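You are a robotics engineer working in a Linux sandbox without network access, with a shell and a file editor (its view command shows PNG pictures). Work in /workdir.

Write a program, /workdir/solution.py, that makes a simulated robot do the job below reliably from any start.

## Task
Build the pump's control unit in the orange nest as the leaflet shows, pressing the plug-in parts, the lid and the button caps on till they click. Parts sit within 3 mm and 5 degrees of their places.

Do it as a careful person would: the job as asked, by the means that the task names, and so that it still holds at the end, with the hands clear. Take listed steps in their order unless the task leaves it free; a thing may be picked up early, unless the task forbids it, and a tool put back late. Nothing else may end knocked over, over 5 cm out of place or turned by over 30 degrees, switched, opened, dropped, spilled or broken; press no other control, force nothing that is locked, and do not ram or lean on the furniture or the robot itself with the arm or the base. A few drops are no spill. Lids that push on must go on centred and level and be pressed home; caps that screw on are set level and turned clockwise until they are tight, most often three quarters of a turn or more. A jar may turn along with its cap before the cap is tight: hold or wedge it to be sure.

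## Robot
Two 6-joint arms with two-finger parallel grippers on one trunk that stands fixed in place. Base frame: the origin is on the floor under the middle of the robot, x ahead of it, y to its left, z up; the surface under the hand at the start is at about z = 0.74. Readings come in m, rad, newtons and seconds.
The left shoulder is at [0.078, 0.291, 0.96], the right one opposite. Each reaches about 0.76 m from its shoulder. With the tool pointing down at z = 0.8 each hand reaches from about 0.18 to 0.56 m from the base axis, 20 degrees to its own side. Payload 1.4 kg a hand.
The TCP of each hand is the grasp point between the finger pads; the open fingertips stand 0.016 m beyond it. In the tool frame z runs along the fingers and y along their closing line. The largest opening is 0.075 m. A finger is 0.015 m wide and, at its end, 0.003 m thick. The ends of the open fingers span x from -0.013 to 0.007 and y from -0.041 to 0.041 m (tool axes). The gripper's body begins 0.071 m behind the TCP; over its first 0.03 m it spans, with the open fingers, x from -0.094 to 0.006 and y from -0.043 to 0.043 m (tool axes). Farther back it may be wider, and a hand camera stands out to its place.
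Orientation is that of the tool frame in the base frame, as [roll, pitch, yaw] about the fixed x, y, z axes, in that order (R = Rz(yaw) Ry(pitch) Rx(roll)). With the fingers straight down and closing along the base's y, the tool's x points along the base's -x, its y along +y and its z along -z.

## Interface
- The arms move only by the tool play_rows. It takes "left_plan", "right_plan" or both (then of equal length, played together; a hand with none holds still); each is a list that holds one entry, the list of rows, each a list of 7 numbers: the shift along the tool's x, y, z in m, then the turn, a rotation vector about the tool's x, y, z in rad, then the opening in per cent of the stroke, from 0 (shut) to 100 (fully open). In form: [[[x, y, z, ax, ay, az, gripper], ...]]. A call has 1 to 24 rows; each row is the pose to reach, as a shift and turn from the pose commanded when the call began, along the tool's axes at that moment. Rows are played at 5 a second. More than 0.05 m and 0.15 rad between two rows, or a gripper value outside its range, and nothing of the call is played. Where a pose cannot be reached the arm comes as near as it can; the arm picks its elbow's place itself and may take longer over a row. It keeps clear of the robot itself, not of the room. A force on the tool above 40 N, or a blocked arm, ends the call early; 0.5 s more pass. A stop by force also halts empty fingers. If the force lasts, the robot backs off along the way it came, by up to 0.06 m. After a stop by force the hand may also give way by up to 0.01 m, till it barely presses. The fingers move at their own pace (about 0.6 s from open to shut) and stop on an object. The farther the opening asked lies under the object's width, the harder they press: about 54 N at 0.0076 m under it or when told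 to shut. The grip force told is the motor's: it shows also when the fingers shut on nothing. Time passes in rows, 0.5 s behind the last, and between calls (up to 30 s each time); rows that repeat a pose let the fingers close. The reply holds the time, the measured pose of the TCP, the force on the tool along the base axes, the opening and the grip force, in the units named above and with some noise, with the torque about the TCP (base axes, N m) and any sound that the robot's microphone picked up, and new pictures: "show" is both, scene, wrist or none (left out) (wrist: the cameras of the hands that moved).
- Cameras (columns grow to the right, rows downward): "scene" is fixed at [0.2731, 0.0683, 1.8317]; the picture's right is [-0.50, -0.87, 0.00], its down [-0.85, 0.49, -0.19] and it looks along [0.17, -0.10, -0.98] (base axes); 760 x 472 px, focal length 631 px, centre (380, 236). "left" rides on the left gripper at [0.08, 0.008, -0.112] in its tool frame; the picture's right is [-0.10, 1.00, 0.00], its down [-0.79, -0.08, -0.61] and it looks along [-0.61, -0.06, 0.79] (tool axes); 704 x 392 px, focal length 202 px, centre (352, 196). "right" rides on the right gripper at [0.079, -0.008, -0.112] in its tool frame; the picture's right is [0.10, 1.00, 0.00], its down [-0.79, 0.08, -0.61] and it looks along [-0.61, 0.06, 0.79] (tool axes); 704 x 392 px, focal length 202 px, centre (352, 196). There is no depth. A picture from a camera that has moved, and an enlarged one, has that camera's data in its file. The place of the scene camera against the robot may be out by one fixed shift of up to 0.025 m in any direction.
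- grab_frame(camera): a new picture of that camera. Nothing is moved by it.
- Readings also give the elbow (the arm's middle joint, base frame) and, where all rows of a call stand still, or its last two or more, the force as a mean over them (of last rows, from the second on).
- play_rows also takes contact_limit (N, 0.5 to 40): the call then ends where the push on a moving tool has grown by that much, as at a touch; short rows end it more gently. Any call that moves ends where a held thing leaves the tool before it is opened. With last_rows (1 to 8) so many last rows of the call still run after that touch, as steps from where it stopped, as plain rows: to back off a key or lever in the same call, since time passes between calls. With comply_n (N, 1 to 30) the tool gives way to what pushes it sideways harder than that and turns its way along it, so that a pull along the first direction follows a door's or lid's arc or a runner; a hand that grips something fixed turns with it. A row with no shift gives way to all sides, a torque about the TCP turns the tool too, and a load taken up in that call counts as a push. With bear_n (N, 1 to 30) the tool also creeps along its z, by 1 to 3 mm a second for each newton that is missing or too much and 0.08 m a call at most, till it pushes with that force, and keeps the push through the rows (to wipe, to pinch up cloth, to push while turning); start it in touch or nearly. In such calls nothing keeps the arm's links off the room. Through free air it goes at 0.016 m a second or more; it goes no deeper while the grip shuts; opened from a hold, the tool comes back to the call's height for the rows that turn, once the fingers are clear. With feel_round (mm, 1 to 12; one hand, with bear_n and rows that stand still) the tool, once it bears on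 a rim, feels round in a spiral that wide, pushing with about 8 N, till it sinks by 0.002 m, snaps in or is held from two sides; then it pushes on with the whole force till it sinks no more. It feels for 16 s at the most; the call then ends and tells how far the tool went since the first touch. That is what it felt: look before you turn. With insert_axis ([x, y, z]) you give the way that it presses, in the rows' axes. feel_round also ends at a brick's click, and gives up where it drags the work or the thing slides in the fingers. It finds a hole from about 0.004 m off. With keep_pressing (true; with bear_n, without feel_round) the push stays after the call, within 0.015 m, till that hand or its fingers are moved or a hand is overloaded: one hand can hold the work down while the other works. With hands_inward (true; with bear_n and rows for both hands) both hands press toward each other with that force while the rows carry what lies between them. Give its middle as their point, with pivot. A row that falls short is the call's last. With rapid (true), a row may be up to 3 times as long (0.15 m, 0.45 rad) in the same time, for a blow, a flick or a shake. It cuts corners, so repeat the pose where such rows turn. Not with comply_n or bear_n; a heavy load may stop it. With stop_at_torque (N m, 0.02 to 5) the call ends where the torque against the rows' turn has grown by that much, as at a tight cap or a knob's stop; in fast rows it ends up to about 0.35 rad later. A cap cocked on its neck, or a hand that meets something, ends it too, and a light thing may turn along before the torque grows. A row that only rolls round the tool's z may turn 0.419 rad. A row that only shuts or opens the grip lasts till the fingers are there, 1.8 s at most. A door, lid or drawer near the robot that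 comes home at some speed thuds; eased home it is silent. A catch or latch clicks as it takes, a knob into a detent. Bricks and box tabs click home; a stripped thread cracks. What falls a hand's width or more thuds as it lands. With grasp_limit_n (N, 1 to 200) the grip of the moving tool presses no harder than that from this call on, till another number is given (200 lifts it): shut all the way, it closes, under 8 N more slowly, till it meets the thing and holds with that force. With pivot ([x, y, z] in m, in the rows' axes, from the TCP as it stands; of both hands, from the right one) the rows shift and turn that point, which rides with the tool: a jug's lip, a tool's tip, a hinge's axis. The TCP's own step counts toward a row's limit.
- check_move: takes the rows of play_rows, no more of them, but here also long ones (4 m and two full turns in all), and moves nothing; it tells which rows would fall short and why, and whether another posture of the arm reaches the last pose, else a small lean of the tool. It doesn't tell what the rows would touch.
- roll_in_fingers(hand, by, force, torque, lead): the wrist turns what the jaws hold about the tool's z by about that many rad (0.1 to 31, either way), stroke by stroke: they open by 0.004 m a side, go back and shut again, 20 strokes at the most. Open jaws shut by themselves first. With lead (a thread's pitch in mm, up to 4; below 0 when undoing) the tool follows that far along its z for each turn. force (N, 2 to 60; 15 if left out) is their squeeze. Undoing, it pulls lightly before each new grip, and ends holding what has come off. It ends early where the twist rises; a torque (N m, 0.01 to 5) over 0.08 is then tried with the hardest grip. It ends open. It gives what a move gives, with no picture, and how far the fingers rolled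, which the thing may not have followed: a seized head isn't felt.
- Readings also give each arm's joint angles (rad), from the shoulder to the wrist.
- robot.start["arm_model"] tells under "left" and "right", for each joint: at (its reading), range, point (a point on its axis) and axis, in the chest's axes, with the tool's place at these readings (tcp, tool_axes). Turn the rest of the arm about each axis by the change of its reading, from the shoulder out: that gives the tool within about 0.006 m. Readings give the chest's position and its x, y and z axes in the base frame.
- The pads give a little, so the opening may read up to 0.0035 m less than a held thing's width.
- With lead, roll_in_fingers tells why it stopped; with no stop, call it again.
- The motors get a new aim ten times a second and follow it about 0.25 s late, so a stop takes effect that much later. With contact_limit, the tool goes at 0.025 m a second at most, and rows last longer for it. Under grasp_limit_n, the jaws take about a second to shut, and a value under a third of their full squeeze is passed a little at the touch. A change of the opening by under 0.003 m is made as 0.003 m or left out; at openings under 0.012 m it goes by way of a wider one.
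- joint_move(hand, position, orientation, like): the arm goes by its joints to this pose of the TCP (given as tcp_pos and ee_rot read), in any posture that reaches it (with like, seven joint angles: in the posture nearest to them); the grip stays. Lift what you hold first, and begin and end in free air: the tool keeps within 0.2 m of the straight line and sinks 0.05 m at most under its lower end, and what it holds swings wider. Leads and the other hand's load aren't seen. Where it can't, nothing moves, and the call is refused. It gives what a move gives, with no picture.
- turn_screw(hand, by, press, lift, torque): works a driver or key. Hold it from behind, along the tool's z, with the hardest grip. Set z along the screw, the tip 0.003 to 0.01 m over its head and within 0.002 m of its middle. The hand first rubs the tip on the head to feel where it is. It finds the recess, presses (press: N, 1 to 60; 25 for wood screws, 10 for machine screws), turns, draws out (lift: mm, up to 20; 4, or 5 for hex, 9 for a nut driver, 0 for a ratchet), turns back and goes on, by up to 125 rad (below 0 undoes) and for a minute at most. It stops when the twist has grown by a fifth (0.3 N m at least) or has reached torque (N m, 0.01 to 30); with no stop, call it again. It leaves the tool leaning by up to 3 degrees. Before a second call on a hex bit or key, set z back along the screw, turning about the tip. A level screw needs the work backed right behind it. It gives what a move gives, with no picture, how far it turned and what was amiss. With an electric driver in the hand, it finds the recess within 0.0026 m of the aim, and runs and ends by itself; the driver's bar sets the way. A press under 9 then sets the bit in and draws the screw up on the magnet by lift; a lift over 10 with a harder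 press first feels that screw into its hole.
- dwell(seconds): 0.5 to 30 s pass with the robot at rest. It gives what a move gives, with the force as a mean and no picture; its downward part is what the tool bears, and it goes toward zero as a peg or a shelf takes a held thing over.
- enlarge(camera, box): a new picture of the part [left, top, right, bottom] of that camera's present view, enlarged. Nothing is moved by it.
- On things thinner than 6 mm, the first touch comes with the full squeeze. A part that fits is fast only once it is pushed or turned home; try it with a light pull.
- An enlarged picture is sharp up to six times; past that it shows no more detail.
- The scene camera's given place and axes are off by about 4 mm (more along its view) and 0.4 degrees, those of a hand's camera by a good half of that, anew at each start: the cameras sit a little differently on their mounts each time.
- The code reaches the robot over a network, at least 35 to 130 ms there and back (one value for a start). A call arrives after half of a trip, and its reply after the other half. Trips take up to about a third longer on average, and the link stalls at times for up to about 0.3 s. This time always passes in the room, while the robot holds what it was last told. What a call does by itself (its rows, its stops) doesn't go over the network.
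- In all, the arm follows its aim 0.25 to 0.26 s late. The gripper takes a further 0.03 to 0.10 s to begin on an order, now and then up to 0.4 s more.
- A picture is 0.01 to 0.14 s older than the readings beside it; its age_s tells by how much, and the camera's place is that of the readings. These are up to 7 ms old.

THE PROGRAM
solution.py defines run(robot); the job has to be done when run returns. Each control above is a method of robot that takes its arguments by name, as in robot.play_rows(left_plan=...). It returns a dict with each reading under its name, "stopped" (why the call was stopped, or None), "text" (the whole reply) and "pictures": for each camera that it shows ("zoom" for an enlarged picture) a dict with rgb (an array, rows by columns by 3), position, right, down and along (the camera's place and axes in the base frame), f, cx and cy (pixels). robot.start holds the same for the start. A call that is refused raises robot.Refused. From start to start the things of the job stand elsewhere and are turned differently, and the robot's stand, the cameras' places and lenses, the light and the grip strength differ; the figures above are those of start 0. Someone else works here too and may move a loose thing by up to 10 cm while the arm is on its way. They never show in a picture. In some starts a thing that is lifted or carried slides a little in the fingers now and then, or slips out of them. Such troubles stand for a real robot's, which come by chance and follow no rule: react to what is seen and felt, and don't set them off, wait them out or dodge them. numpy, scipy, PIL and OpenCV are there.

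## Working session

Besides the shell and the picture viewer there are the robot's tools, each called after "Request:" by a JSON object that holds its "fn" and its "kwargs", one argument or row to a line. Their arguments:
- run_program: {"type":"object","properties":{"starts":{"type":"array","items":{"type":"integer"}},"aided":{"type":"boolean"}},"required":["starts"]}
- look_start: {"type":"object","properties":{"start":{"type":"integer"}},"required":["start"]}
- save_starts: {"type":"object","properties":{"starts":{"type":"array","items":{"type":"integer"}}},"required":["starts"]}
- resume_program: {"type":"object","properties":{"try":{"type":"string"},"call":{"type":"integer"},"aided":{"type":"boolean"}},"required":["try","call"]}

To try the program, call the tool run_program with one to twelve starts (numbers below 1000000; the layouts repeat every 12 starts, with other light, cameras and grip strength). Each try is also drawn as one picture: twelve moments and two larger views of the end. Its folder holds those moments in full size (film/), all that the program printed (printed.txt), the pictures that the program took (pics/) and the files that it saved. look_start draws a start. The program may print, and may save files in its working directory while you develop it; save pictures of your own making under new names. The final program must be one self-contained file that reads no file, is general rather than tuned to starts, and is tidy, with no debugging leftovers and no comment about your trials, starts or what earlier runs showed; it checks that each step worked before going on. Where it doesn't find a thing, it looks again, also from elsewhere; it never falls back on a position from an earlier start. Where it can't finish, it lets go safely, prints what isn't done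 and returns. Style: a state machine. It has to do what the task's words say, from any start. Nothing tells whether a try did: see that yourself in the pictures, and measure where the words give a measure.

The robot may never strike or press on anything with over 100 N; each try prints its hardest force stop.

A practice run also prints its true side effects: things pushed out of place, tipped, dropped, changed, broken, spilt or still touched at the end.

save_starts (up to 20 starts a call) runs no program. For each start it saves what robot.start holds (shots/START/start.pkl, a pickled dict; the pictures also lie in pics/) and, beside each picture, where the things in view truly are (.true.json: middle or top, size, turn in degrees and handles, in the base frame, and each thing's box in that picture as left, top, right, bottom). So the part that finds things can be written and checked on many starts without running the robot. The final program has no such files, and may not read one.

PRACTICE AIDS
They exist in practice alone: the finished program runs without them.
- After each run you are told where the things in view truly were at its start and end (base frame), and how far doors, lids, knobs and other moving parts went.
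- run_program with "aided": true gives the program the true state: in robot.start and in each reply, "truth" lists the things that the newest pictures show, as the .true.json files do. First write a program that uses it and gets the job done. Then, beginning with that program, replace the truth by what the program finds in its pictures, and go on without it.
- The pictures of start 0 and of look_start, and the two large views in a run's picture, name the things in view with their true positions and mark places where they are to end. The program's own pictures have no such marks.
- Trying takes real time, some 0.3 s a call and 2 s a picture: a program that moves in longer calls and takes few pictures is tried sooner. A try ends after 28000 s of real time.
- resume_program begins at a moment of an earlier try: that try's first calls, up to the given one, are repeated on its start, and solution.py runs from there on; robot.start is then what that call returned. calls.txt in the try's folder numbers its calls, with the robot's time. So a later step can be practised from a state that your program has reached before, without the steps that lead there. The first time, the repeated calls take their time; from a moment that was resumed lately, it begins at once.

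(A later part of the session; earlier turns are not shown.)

Request:
{"fn": "run_program", "kwargs": {
  "starts": [0,3],
  "aided": true
}}

```text
start 0: the program ran to its end; ended at 321 s after 169 calls; force stops 0; side effects: cu sink is still touched; picture: runs/009_start0/film.png
truly, at the start (base frame, m): black case middle [0.447, 0.318, 0.75], turned -103.0 degrees; heat sink middle [0.634, 0.463, 0.756], turned 100.0 degrees; circuit board middle [0.631, 0.285, 0.754], turned -40.0 degrees; capacitor middle [0.387, 0.016, 0.75], turned -155.0 degrees; relay middle [0.475, -0.042, 0.746], turned -124.0 degrees; fuse carrier middle [0.74, -0.192, 0.746], turned 107.0 degrees; number display middle [0.419, -0.114, 0.749], turned 140.0 degrees; blue lid middle [0.607, -0.128, 0.763], turned 64.0 degrees; red button cap middle [0.33, 0.02, 0.746], turned -21.0 degrees; yellow button cap middle [0.638, 0.036, 0.746], turned 165.0 degrees; white button cap middle [0.425, -0.252, 0.746], turned -120.0 degrees; white button cap middle [0.446, -0.311, 0.746], turned -106.0 degrees
truly, at the end (base frame, m): black case middle [0.52, 0.1, 0.758], turned -90.0 degrees; heat sink middle [0.526, 0.15, 0.78], turned 90.0 degrees; circuit board middle [0.631, 0.285, 0.754], turned -40.0 degrees; capacitor middle [0.387, 0.016, 0.75], turned -155.0 degrees; relay middle [0.475, -0.042, 0.746], turned -124.0 degrees; fuse carrier middle [0.74, -0.192, 0.746], turned 107.0 degrees; number display middle [0.419, -0.114, 0.749], turned 140.0 degrees; blue lid middle [0.607, -0.128, 0.763], turned 64.0 degrees; red button cap middle [0.33, 0.02, 0.746], turned -21.0 degrees; yellow button cap middle [0.638, 0.036, 0.746], turned 165.0 degrees; white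 button cap middle [0.425, -0.252, 0.746], turned -120.0 degrees; white button cap middle [0.446, -0.311, 0.746], turned -106.0 degrees; leaflet middle [0.829, 0.093, 0.873], turned -88.0 degrees
 0.85] [-0.08 -0.01  0.26] 0.69
      fit 104 see_station/metal=0.62 check/black=0.69
[104 204s 238r] next_part case
[104 204s 238r] look heat sink
      fit 106 recognise/metal=0.67
[106 210s 245r] plan heat sink
      left w=14 [624 461 778] tilt 30 q [17 66 51 32 -5 -9] -> SEAT [507 148 790] tilt 30 q [-20  40  98  13   8  15]
[106 210s 247r] pick heat sink
      fit 108 find_again/metal=0.43
[108 217s 253r] lost heat sink
[110 222s 258r] look heat sink
      fit 112 recognise/metal=0.15
[113 225s 264r] look heat sink
      fit 115 recognise/metal=0.05
[116 229s 270r] look heat sink
      fit 118 recognise/metal=0.09
[119 233s 277r] look heat sink
[119 233s 277r] survey heat sink
      fit 123 recognise/blue=0.57
      fit 121 recognise/green=0.50
[132 256s 305r] look heat sink
      fit 134 recognise/metal=0.09
[135 264s 316r] look heat sink
      fit 137 recognise/metal=0.05
[138 268s 323r] look heat sink
      fit 142 recognise/metal=0.03
[143 280s 341r] look heat sink
      fit 145 recognise/metal=0.63
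[145 285s 347r] plan heat sink
      left w=14 [624 461 778] tilt 30 q [17 66 51 32 -5 -9] -> SEAT [507 148 790] tilt 30 q [-20  40  98  13   8  15]
[145 285s 347r] pick heat sink
      fit 147 find_again/metal=0.55
[157 306s 369r] carry heat sink
      fit 160 see_held/metal=0.56
[160 311s 378r] align heat sink
      fit 161 see_station/black=0.52
   off [-0.38 11.38  8.16] [27.3  -0.68 -1.08] gap 8.4
Traceback (most recent call last):
  File "solution.py", line 1735, in run
    else: _run(spy)
          ~~~~^^^^^
  File "solution.py", line 1636, in run
    job.run(job.prepare)
    ~~~~~~~^^^^^^^^^^^^^
  File "solution.py", line 1169, in run
    state = state()
  File "solution.py", line 1710, in g
    out = f(job)
  File "solution.py", line 1580, in align
    arm.settle(hover, foot, tolerance, axes, 16)
    ~~~~~~~~~~^^^^^^^^^^^^^^^^^^^^^^^^^^^^^^^^^^
  File "solution.py", line 913, in settle
    self.play([(self.aim + 3 * aim) / 4, aim])
    ~~~~~~~~~^^^^^^^^^^^^^^^^^^^^^^^^^^^^^^^^^
  File "solution.py", line 823, in play
    reply = self.robot.play_rows(**{self.hand + '_plan': [rows]})
  File "solution.py", line 1654, in call
    r = f(**kw)
Refused: row 1 steps farther than a row can; nothing moved

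      fit 168 see_station/black=0.48 see_held/metal=0.51

start 3: the program ran to its end; ended at 528 s after 326 calls; force stops 0; side effects: none; picture: runs/009_start3/film.png
truly, at the start (base frame, m): black case middle [0.29, 0.307, 0.75], turned -119.0 degrees; heat sink middle [0.477, 0.483, 0.756], turned 155.0 degrees; circuit board middle [0.569, 0.283, 0.754], turned 19.0 degrees; capacitor middle [0.632, -0.285, 0.75], turned -42.0 degrees; relay middle [0.475, -0.034, 0.746], turned 90.0 degrees; fuse carrier middle [0.438, -0.117, 0.746], turned 101.0 degrees; number display middle [0.35, -0.125, 0.749], turned -70.0 degrees; blue lid middle [0.608, -0.159, 0.763], turned -88.0 degrees; red button cap middle [0.405, 0.037, 0.746], turned -48.0 degrees; yellow button cap middle [0.467, -0.226, 0.746], turned -51.0 degrees; white button cap middle [0.591, -0.411, 0.746], turned -83.0 degrees; white button cap middle [0.518, -0.258, 0.746], turned 23.0 degrees
truly, at the end (base frame, m): black case middle [0.519, 0.1, 0.758], turned -90.0 degrees; heat sink middle [0.515, 0.282, 0.747], turned 115.0 degrees; circuit board middle [0.6, 0.288, 0.754], turned 14.0 degrees; capacitor middle [0.632, -0.285, 0.75], turned -42.0 degrees; relay middle [0.475, -0.034, 0.746], turned 90.0 degrees; fuse carrier middle [0.438, -0.117, 0.746], turned 101.0 degrees; number display middle [0.35, -0.125, 0.749], turned -70.0 degrees; blue lid middle [0.608, -0.159, 0.763], turned -88.0 degrees; red button cap middle [0.405, 0.037, 0.746], turned -48.0 degrees; yellow button cap middle [0.467, -0.226, 0.746], turned -51.0 degrees; white button cap middle [0.591, -0.411, 0.746], turned -83.0 degrees; white button cap middle [0.518, -0.258, 0.746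], turned 23.0 degrees; leaflet middle [0.825, 0.128, 0.873], turned -91.0 degrees
nk
      fit 160 recognise/metal=0.11
[161 268s 327r] look heat sink
      fit 163 recognise/metal=0.05
[164 272s 335r] look heat sink
      fit 166 recognise/metal=0.02
[167 277s 343r] look heat sink
      fit 169 recognise/metal=0.05
[170 280s 350r] look heat sink
      fit 172 recognise/metal=0.00
[173 284s 357r] look heat sink
      fit 175 recognise/metal=0.06
[176 288s 363r] look heat sink
      fit 180 recognise/metal=0.74
[180 300s 375r] plan heat sink
      left w=60 [458 489 763] tilt -5 q [ 20  60  64  55   2 -43] -> SEAT [504 156 774] tilt -5 q [-24  61  60  57   3 -63]
[180 300s 376r] pick heat sink
      fit 183 find_again/metal=0.49
[195 324s 399r] carry heat sink
      fit 198 see_held/metal=0.34
[198 330s 407r] recover heat sink
[199 332s 409r] lost heat sink
[201 334s 412r] look heat sink
      fit 203 recognise/metal=0.68
[203 337s 417r] plan heat sink
      left w=60 [465 283 764] tilt -45 q [ 19  46 117   2 -45 108] -> bench up=1.0 [362 295 758] tilt 45 q [-17  25 139   0  42  74]
[203 337s 418r] pick heat sink
      fit 206 find_again/metal=0.61
[224 371s 449r] lost heat sink
[226 374s 453r] look heat sink
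      fit 228 recognise/metal=0.15
[229 376s 460r] look heat sink
[229 376s 460r] survey heat sink
      fit 240 recognise/blue=0.78
      fit 231 recognise/green=0.70
[242 398s 492r] look heat sink
      fit 245 recognise/metal=0.04
[246 411s 507r] look heat sink
      fit 248 recognise/metal=0.73
[248 415s 512r] plan heat sink
      left w=60 [464 281 764] tilt -45 q [ 19  46 118   1 -45 108] -> bench up=0.0 [370 310 764] tilt -45 q [-17  64  81  68  27 -31]
[248 415s 513r] pick heat sink
      fit 250 find_again/metal=0.61
[267 442s 538r] lost heat sink
[270 446s 542r] look heat sink
      fit 272 recognise/metal=0.71
[272 448s 547r] plan heat sink
      left w=60 [464 279 764] tilt -45 q [ 18  46 118   1 -45 108] -> bench up=0.0 [370 310 764] tilt -45 q [-17  64  81  68  27 -31]
[272 448s 548r] pick heat sink
      fit 274 find_again/metal=0.57
[294 478s 576r] lost heat sink
[297 483s 581r] look heat sink
      fit 299 recognise/metal=0.58
[299 486s 585r] plan heat sink
      left w=60 [457 279 759] tilt -5 q [ -9  50  85  44   3 -49] -> bench up=0.0 [369 306 759] tilt -5 q [ 11  32 119  27  -6  71]
[299 486s 586r] pick heat sink
      fit 302 find_again/metal=0.47
[322 523s 623r] lost heat sink
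[324 526s 626r] look heat sink
      fit 326 recognise/metal=0.70
[326 528s 631r] plan heat sink
gave up: no way to grip the heat sink
```

```bash
cd /workdir && ls -la . src dev runs && cat build.sh && wc -l src/*
```

```text
.:
total 212
drwxr-xr-x 10 agent agent  4096 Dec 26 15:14 .
drwxr-xr-x 22 root  root   4096 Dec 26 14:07 ..
drwxr-xr-x  2 agent agent  4096 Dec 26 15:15 __pycache__
-rwxr-xr-x  1 agent agent   442 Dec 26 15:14 build.sh
-rw-r--r--  1 agent agent 80248 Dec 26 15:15 core.py
drwxr-xr-x  2 agent agent  4096 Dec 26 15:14 dev
drwxr-xr-x  2 agent agent  4096 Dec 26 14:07 pics
drwxr-xr-x 14 agent agent  4096 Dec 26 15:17 runs
drwxr-xr-x 26 agent agent  4096 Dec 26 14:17 shots
-rw-r--r--  1 agent agent 85602 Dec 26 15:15 solution.py
drwxr-xr-x  2 agent agent  4096 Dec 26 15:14 src
drwxr-xr-x  3 agent agent  4096 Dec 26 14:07 start0
drwxr-xr-x  2 agent agent  4096 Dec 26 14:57 v

dev:
total 112
drwxr-xr-x  2 agent agent 4096 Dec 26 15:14 .
drwxr-xr-x 10 agent agent 4096 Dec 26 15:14 ..
-rw-r--r--  1 agent agent  761 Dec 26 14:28 col.py
-rw-r--r--  1 agent agent 2256 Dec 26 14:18 ex1.py
-rw-r--r--  1 agent agent 1249 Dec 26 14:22 ex2.py
-rw-r--r--  1 agent agent 3268 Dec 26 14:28 ex3.py
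-rw-r--r--  1 agent agent 1877 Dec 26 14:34 ex4.py
-rw-r--r--  1 agent agent 1880 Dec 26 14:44 ex5.py
-rw-r--r--  1 agent agent 9010 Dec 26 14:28 fit.py
-rw-r--r--  1 agent agent 1139 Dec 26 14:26 geo.py
-rw-r--r--  1 agent agent 5163 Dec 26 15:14 harness.py
-rw-r--r--  1 agent agent 1594 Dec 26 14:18 kin0.py
-rw-r--r--  1 agent agent  569 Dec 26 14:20 mont.py
-rw-r--r--  1 agent agent 6277 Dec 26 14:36 pm.py
-rw-r--r--  1 agent agent 1465 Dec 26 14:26 rect.py
-rw-r--r--  1 agent agent 6384 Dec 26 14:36 solid.py
-rw-r--r--  1 agent agent 1328 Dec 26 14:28 t1.py
-rw-r--r--  1 agent agent 2537 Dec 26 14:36 t2.py
-rw-r--r--  1 agent agent 1614 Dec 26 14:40 t3.py
-rw-r--r--  1 agent agent 3068 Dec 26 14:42 t4.py
-rw-r--r--  1 agent agent  301 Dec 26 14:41 t5.py
-rw-r--r--  1 agent agent 1929 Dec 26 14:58 t6.py
-rw-r--r--  1 agent agent 2050 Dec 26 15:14 t7.py

runs:
total 56
drwxr-xr-x 14 agent agent 4096 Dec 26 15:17 .
drwxr-xr-x 10 agent agent 4096 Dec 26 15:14 ..
drwxr-xr-x  4 agent agent 4096 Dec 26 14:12 002_start6
drwxr-xr-x  4 agent agent 4096 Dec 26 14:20 004_start0
drwxr-xr-x  4 agent agent 4096 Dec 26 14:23 005_start2
drwxr-xr-x  4 agent agent 4096 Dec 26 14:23 005_start8
drwxr-xr-x  4 agent agent 4096 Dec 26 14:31 006_start10
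drwxr-xr-x  4 agent agent 4096 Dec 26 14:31 006_start2
drwxr-xr-x  4 agent agent 4096 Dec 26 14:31 006_start4
drwxr-xr-x  4 agent agent 4096 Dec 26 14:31 006_start8
drwxr-xr-x  4 agent agent 4096 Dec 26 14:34 007_start2
drwxr-xr-x  4 agent agent 4096 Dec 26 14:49 008_start2
drwxr-xr-x  4 agent agent 4096 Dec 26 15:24 009_start0
drwxr-xr-x  4 agent agent 4096 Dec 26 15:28 009_start3

src:
total 96
drwxr-xr-x  2 agent agent  4096 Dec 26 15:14 .
drwxr-xr-x 10 agent agent  4096 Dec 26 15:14 ..
-rw-r--r--  1 agent agent  1873 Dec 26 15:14 1_geo.py
-rw-r--r--  1 agent agent  7682 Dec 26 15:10 2_solid.py
-rw-r--r--  1 agent agent  7040 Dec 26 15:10 3_parts.py
-rw-r--r--  1 agent agent 14232 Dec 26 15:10 4_vision.py
-rw-r--r--  1 agent agent 14378 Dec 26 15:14 5_arm.py
-rw-r--r--  1 agent agent 10735 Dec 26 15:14 6_plan.py
-rw-r--r--  1 agent agent 24308 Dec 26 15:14 7_job.py
#!/bin/bash
# build.sh [final | STOP_PART [RESUME_STATE]]
cd /workdir
cat src/[1-9]_*.py > core.py
if [ "$1" = final ]; then cp core.py solution.py; else
{ cat core.py; echo; echo "STOP='$1'; RESUME='$2'; STATES='prepare calibrate survey next_part look look_for_top lost plan pick carry replan set_down recover align lower feel press check push_home finish'.split()"; cat dev/harness.py; } > solution.py; fi
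python3 -m py_compile solution.py
   75 src/1_geo.py
  153 src/2_solid.py
  130 src/3_parts.py
  277 src/4_vision.py
  299 src/5_arm.py
  193 src/6_plan.py
  511 src/7_job.py
 1638 total
```

```bash
cd /workdir && cat src/1_geo.py src/2_solid.py src/3_parts.py
```

```text
"""Builds the pump's control unit in the orange nest.

The hand cameras find every part by fitting a model of its edges. Each arm first calibrates
itself on the nest. A planner chooses hand and grip, and sets a part down in between where it
has to be stood up, turned or handed over. A state machine (class Job) takes the parts through
look, plan, pick, align, press and check in the leaflet's order.
"""
import functools
import itertools
import math

import cv2
import numpy as np
from scipy.optimize import least_squares
from scipy.spatial.transform import Rotation

MM = 0.001
DEG = math.pi / 180
BENCH = 0.74
UP = np.array([0, 0, 1.0])


# ---------------------------------------------------------------- rigid motions

def rot(axis, angle):
    c, s = math.cos(angle), math.sin(angle)
    if axis == 'x':
        return np.array([[1, 0, 0], [0, c, -s], [0, s, c]])
    if axis == 'y':
        return np.array([[c, 0, s], [0, 1, 0], [-s, 0, c]])
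    return np.array([[c, -s, 0], [s, c, 0], [0, 0, 1]])


def pose(R=None, p=(0, 0, 0)):
    T = np.eye(4)
    if R is not None:
        T[:3, :3] = R
    T[:3, 3] = p
    return T


def inv(T):
    return pose(T[:3, :3].T, -T[:3, :3].T @ T[:3, 3])


def apply(T, points):
    return np.asarray(points) @ T[:3, :3].T + T[:3, 3]


def from_twist(v):
    """Pose from a shift and a rotation vector."""
    return pose(Rotation.from_rotvec(v[3:]).as_matrix(), v[:3])


def to_twist(T):
    return np.r_[T[:3, 3], Rotation.from_matrix(T[:3, :3]).as_rotvec()]


def shifted(T, by):
    T = T.copy()
    T[..., :3, 3] += by
    return T


def turned(T, rotvec, about):
    R = Rotation.from_rotvec(rotvec).as_matrix()
    return pose(R, about - R @ about) @ T


def unit(v):
    return v / np.maximum(np.linalg.norm(v, axis=-1, keepdims=True), 1e-12)


def ramp(x, zero, one):
    return np.clip((x - zero) / (one - zero), 0, 1)


# ---------------------------------------------------------------- solids

# How faces look when they point up and when they point sideways.
LOOKS = {
    'bench': ((150, 125, 88), (150, 125, 88)),
    'hidden': ((50, 50, 50), (50, 50, 50)),
    'finger': ((50, 48, 44), (50, 48, 44)),
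    'black': ((80, 80, 80), (28, 27, 24)),
    'white': ((240, 240, 225), (165, 155, 130)),
    'metal': ((190, 190, 190), (110, 90, 65)),
    'orange': ((245, 130, 55), (165, 75, 25)),
    'green': ((30, 130, 65), (15, 55, 25)),
    'yellow': ((220, 180, 30), (150, 115, 15)),
    'red': ((210, 40, 35), (130, 25, 15)),
    'brown': ((130, 75, 50), (65, 35, 18)),
    'navy': ((30, 55, 150), (22, 32, 85)),
    'blue': ((85, 175, 210), (45, 105, 120)),
}
COLOURS = list(LOOKS)
TOPS, SIDES = np.array(list(LOOKS.values()), float).transpose(1, 0, 2)


class Solid:
    """A convex piece of a part, bounded by planes, less an optional convex hole."""

    def __init__(self, colour, corners, normals, offsets, hole, bevel):
        self.colour, self.hole, self.bevel = colour, hole, bevel * MM
        scale = np.linalg.norm(normals, axis=1)
        self.normals, self.offsets = normals / scale[:, None], offsets / scale
        self.corners, self.lo, self.hi = corners, corners.min(0), corners.max(0)

    def span(self, origin, rays):
        """Where rays enter and leave, and the normals facing them there."""
        rate = rays @ self.normals.T
        rate = np.where(np.abs(rate) < 1e-9, 1e-9, rate)
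        t = (self.offsets - self.normals @ origin) / rate
        enter, leave = np.where(rate < 0, t, -np.inf), np.where(rate > 0, t, np.inf)
        return enter.max(1), leave.min(1), self.normals[enter.argmax(1)], -self.normals[leave.argmin(1)]


class Block(Solid):
    """A box given in mm. With flare its sides lean out by that much towards the top
    (one number, or four for -x, +x, -y, +y)."""

    def __init__(self, colour, x, y, z, hole=None, bevel=0.0, flare=0.0):
        a, b, c, d = np.ones(4) * flare
        height = z[1] - z[0]
        corners = np.array([(x[i] + k * (-a, b)[i], y[j] + k * (-c, d)[j], z[k])
                            for k in (0, 1) for i, j in ((0, 0), (1, 0), (1, 1), (0, 1))]) * MM
        normals = np.array([(0, 0, -1), (0, 0, 1), (0, -height, -c), (height, 0, -b), (0, height, -d), (-height, 0, -a)],
                           float)
        super().__init__(colour, corners, normals, (normals * corners[[0, 4, 0, 1, 2, 3]]).sum(1), hole, bevel)

    def outline(self, eye, step):
        """Points on the edges, with their directions."""
        points, tangents = [], []
        for k in range(4):
            after = (k + 1) % 4
            for i, j, faces in ((k, after, [0, k + 2]), (k + 4, after + 4, [1, k + 2]),
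                                (after, after + 4, [k + 2, after + 2])):
                start, run = self.corners[i], self.corners[j] - self.corners[i]
                count = int(math.sqrt(run @ run) / step + 0.5)
                if self.bevel:
                    a, b = self.normals[faces] @ (eye - start)
                    m = unit(np.abs([b, a]) if a * b < 0 else np.ones(2))
                    start = start + self.bevel * (m - 1) @ self.normals[faces]
                points.append(start + np.outer((np.arange(count) + 0.5) / max(count, 1), run))
                tangents.append(np.tile(unit(run), (count, 1)))
        return points, tangents


class Drum(Solid):
    """A cylinder along z, given in mm. With flare its radius grows by that much towards the top."""

    def __init__(self, colour, centre, radius, z, hole=None, bevel=0.0, flare=0.0):
        self.centre, self.radii = np.array(centre, float) * MM, np.array([radius, radius + flare]) * MM
        angle = np.arange(20) * math.pi / 10
        out = np.c_[np.cos(angle), np.sin(angle)]
        corners = np.concatenate([np.c_[self.centre + r * out, np.full(20, h * MM)] for r, h in zip(self.radii, z)])
        normals = np.r_[[(0, 0, -1), (0, 0, 1)], np.c_[out, np.full(20, -flare / (z[1] - z[0]))]]
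        offsets = (normals * corners[np.r_[0, 20, 0:20]]).sum(1) - np.r_[0, 0, np.full(20, 0.006 * radius * MM)]
        super().__init__(colour, corners, normals, offsets, hole, bevel)

    def outline(self, eye, step):
        """Points on the rims and on the two contour lines, with their directions."""
        points, tangents = [], []
        o = eye[:2] - self.centre
        for radius, z, up in zip(self.radii, (self.lo[2], self.hi[2]), (-1, 1)):
            count = max(8, int(2 * math.pi * radius / step))
            angle = 2 * math.pi * (np.arange(count) + 0.5) / count
            out = np.c_[np.cos(angle), np.sin(angle)]
            a, b = out @ o - radius, np.full(count, up * (eye[2] - z))
            inset = self.bevel * (unit(np.where((a * b < 0)[:, None], np.abs(np.c_[b, a]), 1.0)) - 1)
            points.append(np.c_[self.centre + out * (radius + inset[:, :1]), z + up * inset[:, 1]])
            tangents.append(np.c_[-out[:, 1], out[:, 0], np.zeros(count)])
        height = self.hi[2] - self.lo[2]
        count = int(height / step + 0.5)
        if np.hypot(*o) > radius == self.radii[0] and count:
            z = self.lo[2] + height * (np.arange(count) + 0.5) / count
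            for side in (-1, 1):
                angle = math.atan2(o[1], o[0]) + side * math.acos(radius / np.hypot(*o))
                xy = self.centre + radius * np.array([math.cos(angle), math.sin(angle)])
                points.append(np.c_[np.tile(xy, (count, 1)), z])
                tangents.append(np.tile([0, 0, 1.0], (count, 1)))
        return points, tangents


def cast(bodies, eye, rays):
    """First hits of rays on bodies (pairs of solids and pose): range, normal and colour."""
    reach = np.full(len(rays), np.inf)
    normal = np.zeros((len(rays), 3))
    colour = np.full(len(rays), COLOURS.index('bench'))
    for solids, T in bodies:
        R = T[:3, :3]
        origin, local = (eye - T[:3, 3]) @ R, rays @ R
        for solid in solids:
            middle = (solid.lo + solid.hi) / 2 - origin
            aside = middle @ middle - (local @ middle) ** 2
            near = np.flatnonzero(aside < ((solid.hi - solid.lo) ** 2).sum() / 4)
            if not len(near):
                continue
            t0, t1, n, _ = solid.span(origin, local[near])
            if solid.hole:
                h0, h1, _, m = solid.hole.span(origin, local[near])
                inside = (h0 <= t0 + 1e-7) & (t0 < h1)
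                t0, n = np.where(inside, h1, t0), np.where(inside[:, None], m, n)
            hit = (t0 < t1 - 1e-7) & (t0 > 0) & (t0 < reach[near])
            near = near[hit]
            reach[near], normal[near], colour[near] = t0[hit], n[hit] @ R.T, COLOURS.index(solid.colour)
    return reach, normal, colour


def corners_of(solids):
    return np.concatenate([solid.corners for solid in solids])


def frame(colour, centre, inner, z, wall, chamfer=(0, 0)):
    """A rim round a rectangular (two half widths) or round (one radius) opening with a lead-in."""
    def piece(grow, z, **more):
        if len(inner) == 1:
            return Drum(colour, centre, inner[0] + grow, z, **more)
        return Block(colour, *[(c - r - grow, c + r + grow) for c, r in zip(centre, inner)], z, **more)

    low, high = (z[0], z[1] - chamfer[1]), (z[1] - chamfer[1], z[1])
    lead_in = [piece(wall, high, hole=piece(0, high, flare=chamfer[0]))] if chamfer[1] else []
    return [piece(wall, low, hole=piece(0, low))] + lead_in


def pin(colour, centre, radius, z, chamfer):
    neck = z[1] - chamfer[1]
    return [Drum(colour, centre, radius, (z[0], neck)), Drum(colour, centre, radius, (neck, z[1]), flare=-chamfer[0])]


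# ---------------------------------------------------------------- the parts (mm)

ROUND = 24
ON_ANY_FACE = (('x', 90), ('y', 90), ('x', 180))
ON_SIDE_OR_TOP = (('y', 90), ('x', 180))


class Kind:
    """A sort of part. Its origin is the middle of its underside.

    turns:  how many turns about z look alike
    rests:  the turns from upright in which it can also lie
    holds:  pairs of faces to pinch: closing axis, middle, size along x, y, z
    levels: heights over the origin that the fingers may have to stay above
    marks:  patterned patches that tell top from bottom: middle and two half sides
    entry:  how far it goes down from the first touch to its seat
    clicks: whether it is pressed home
    """

    def __init__(self, colour, solids, turns=1, rests=(), holds=(), levels=(), marks=(), entry=0.0, clicks=False):
        self.colour, self.solids, self.clicks = colour, solids, clicks
        self.holds, self.levels = holds, np.array(levels) * MM
        self.marks, self.entry = np.array(marks) * MM, entry * MM
        self.corners = corners_of(solids)
        self.lo, self.hi = self.corners.min(0), self.corners.max(0)
        self.middle = np.r_[0, 0, (self.lo[2] + self.hi[2]) / 2]
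        self.radius = np.linalg.norm(self.corners - self.middle, axis=1).max()
        self.large, self.round = self.radius > 0.05, turns == ROUND
        self.turns = np.array([pose(rot('z', 2 * math.pi * k / turns)) for k in range(turns)])
        self.rests = []
        for axis, angle in (('x', 0), *rests):
            R = rot(axis, angle * DEG)
            self.rests.append(pose(R, np.r_[-(R @ self.middle)[:2], -(self.corners @ R[2]).min()]))

    def placed(self, rest, point, yaw):
        """Its pose when it rests over a point."""
        return pose(rot('z', yaw), point) @ rest

    def headings(self, rest, step):
        """The yaws that look different in this rest."""
        period = 2 * math.pi / (len(self.turns) if abs(rest[2, 2]) > 0.9 else 1)
        return np.arange(0, period - 1e-6, period if self.round and abs(rest[2, 2]) > 0.9 else step)


def plug(colour, size, marks):
    x, y, z = size
    return Kind(colour, [Block(colour, (-x / 2, x / 2), (-y / 2, y / 2), (0, z), bevel=0.58)], 2, ON_ANY_FACE,
                [(axis, (0, 0, z / 2), size) for axis in range(3)], (9.5, z - 8), marks, 7, True)


def button_cap(colour):
    return Kind(colour, pin(colour, (0, 0), 8, (0, 11.8), (1.2, 1.3)), ROUND, ON_SIDE_OR_TOP,
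                [(1, (0, 0, 6), (5, 16, 12)), (2, (0, 0, 6), (12, 12, 12))], (2.5, 4),
                [((0, 0, 0), (0, 4.5, 0), (4.5, 0, 0))], 8, True)


def case_solids():
    solids = [Block('black', (-68, 68), (-52, 52), (0, 3.4)),
              *frame('black', (0, 0), (65, 49), (3.4, 19.3), 3, (1.2, 1.3)),
              *frame('white', (-52, 0), (7.3, 30.3), (3.4, 12.5), 2.2, (1.0, 1.15)),
              *pin('white', (54, 36), 3.55, (8.2, 17.5), (1.5, 1.7)),
              *pin('white', (-33, -36), 2.55, (8.2, 17.5), (1.5, 1.7))]
    return solids + [Drum('black', at, 6.4, (3.4, 8.2)) for at in ((54, 36), (54, -36), (-33, 36), (-33, -36), (10.5, 0))]


def board_solids():
    solids = [Block('green', (-51.5, 51.5), (-45, 45), (0, 1.8)),
              Block('yellow', (-11.6, 10.6), (-18.1, 2.1), (1.8, 25.7), bevel=1),
              Block('black', (-12.9, 11.9), (-12, -4), (1.8, 27), bevel=0.6),
              *frame('white', (33.5, -27), (10.25,), (1.8, 8.7), 2.75, (0.8, 0.2))]
    for at, inner in (((-24.5, -34), (11.2, 6.7)), ((35.5, 12), (12.2, 6.2)), ((-12.5, 28), (16.2, 6.2))):
        solids += frame('white', at, inner, (1.8, 8.85), 2.2, (0.8, 0.2))
    return solids


def lid_solids():
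    solids = [Block('blue', (-68, 68), (-52, 52), (6, 35)),
              Block('blue', (-64.6, 64.6), (-48.6, 48.6), (0, 6)),
              *frame('blue', (-2, 28), (21.9, 12.95), (35, 45.9), 2.1),
              Block('hidden', (-23.9, 19.9), (15.05, 40.95), (35, 44)),
              Block('black', (-61.8, 61.8), (-46.8, 2.8), (35, 35.2)),
              Block('hidden', (26, 50), (52, 71), (9, 33))]
    return solids + [piece for x in (-45, -15, 15, 45) for piece in pin('white', (x, -20), 3.55, (35, 43), (0.9, 1.3))]


def sink_solids():
    fins = [Block('metal', (-6.8, 6.8), (y - 1, y + 1), (0, 32.3)) for y in np.linspace(-29, 29, 11)]
    return [Block('metal', (-1.9, 1.9), (-30, 30), (0, 32.3))] + fins


NEST = Kind('orange', [Block('metal', (-93.6, 93.6), (-77.6, 77.6), (-8.4, 0), bevel=1.5),
                       *frame('orange', (0, 0), (68.6, 52.6), (0, 9.9), 8, (2, 2.1))], 2)
CASE = Kind('black', case_solids(), levels=(11.5, 13), entry=10,
            holds=[(0, (66.5, 0, 12), (3, 30, 14.6)), (0, (-66.5, 0, 12), (3, 30, 14.6)),
                   (1, (8, 50.5, 12), (30, 3, 14.6)), (1, (8, -50.5, 12), (30, 3, 14.6))])
SINK = Kind('metal', sink_solids(), 2, (('y', 90),), levels=(19, 23), entry=9.1, clicks=True,
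            holds=[(0, (0, 0, 16), (14, 30, 32)), (1, (0, 0, 16), (14, 60, 32))])
BOARD = Kind('green', board_solids(), levels=(11.5, 15), entry=9.3,
             holds=[(0, (-0.5, -8, 14), (24.8, 8, 25)), (1, (-0.5, -8, 14), (22, 20.2, 23))])
CAPACITOR = Kind('navy', [Drum('navy', (0, 0), 10, (0, 30), bevel=1.0)], ROUND, ON_SIDE_OR_TOP,
                 [(1, (0, 0, 15), (5, 20, 28)), (2, (0, 0, 15), (14, 14, 30))], (12, 20),
                 [((0, 0, 30), (4.5, 0, 0), (0, 4.5, 0))], 7, True)
RELAY = plug('orange', (22, 13, 24), [((0, -6.5, 16.5), (8, 0, 0), (0, 0, 4)), ((0, 6.5, 16.5), (0, 0, 4), (8, 0, 0))])
FUSE = plug('brown', (24, 12, 19), [((0, 0, 19), (9.5, 0, 0), (0, 4, 0))])
DISPLAY = Kind('black', [Block('black', (-16, 16), (-5.9, 5.9), (0, 23), bevel=0.5),
                         Block('white', (-20, 20), (-10.95, 10.95), (23, 33.75), bevel=0.5),
                         Block('black', (-19.85, 19.85), (-10.85, 10.85), (33.75, 33.85))],
               2, (('x', 77.5), ('y', 80), ('x', 180)), levels=(16, 22), entry=7, clicks=True,
               holds=[(0, (0, 0, 28.4), (40, 22, 10.8)), (1, (0, 0, 28.4), (24, 22, 10.8))])
LID = Kind('blue', lid_solids(), levels=(37,), entry=6, clicks=True,
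           holds=[(0, (-2, 25, 40.5), (48, 24, 11)), (1, (0, 28, 40.5), (30, 30, 11))])
RED_CAP, YELLOW_CAP, WHITE_CAP = map(button_cap, ('red', 'yellow', 'white'))

# The leaflet's steps: name, kind, what it goes on, and where. x runs to the robot's right, y away from it.
LEAFLET = (
    ('case', CASE, 'nest', (0, 0, 0)),
    ('heat sink', SINK, 'case', (-52, 0, 3.4)),
    ('board', BOARD, 'case', (10.5, 0, 8.2)),
    ('capacitor', CAPACITOR, 'board', (33.5, -27, 1.8)),
    ('relay', RELAY, 'board', (-24.5, -34, 1.8)),
    ('fuse carrier', FUSE, 'board', (35.5, 12, 1.8)),
    ('display', DISPLAY, 'board', (-12.5, 28, 1.8)),
    ('lid', LID, 'case', (0, 0, 13.3)),
    ('red cap', RED_CAP, 'lid', (-45, -20, 35.2)),
    ('yellow cap', YELLOW_CAP, 'lid', (-15, -20, 35.2)),
    ('first white cap', WHITE_CAP, 'lid', (15, -20, 35.2)),
    ('second white cap', WHITE_CAP, 'lid', (45, -20, 35.2)),
)
```

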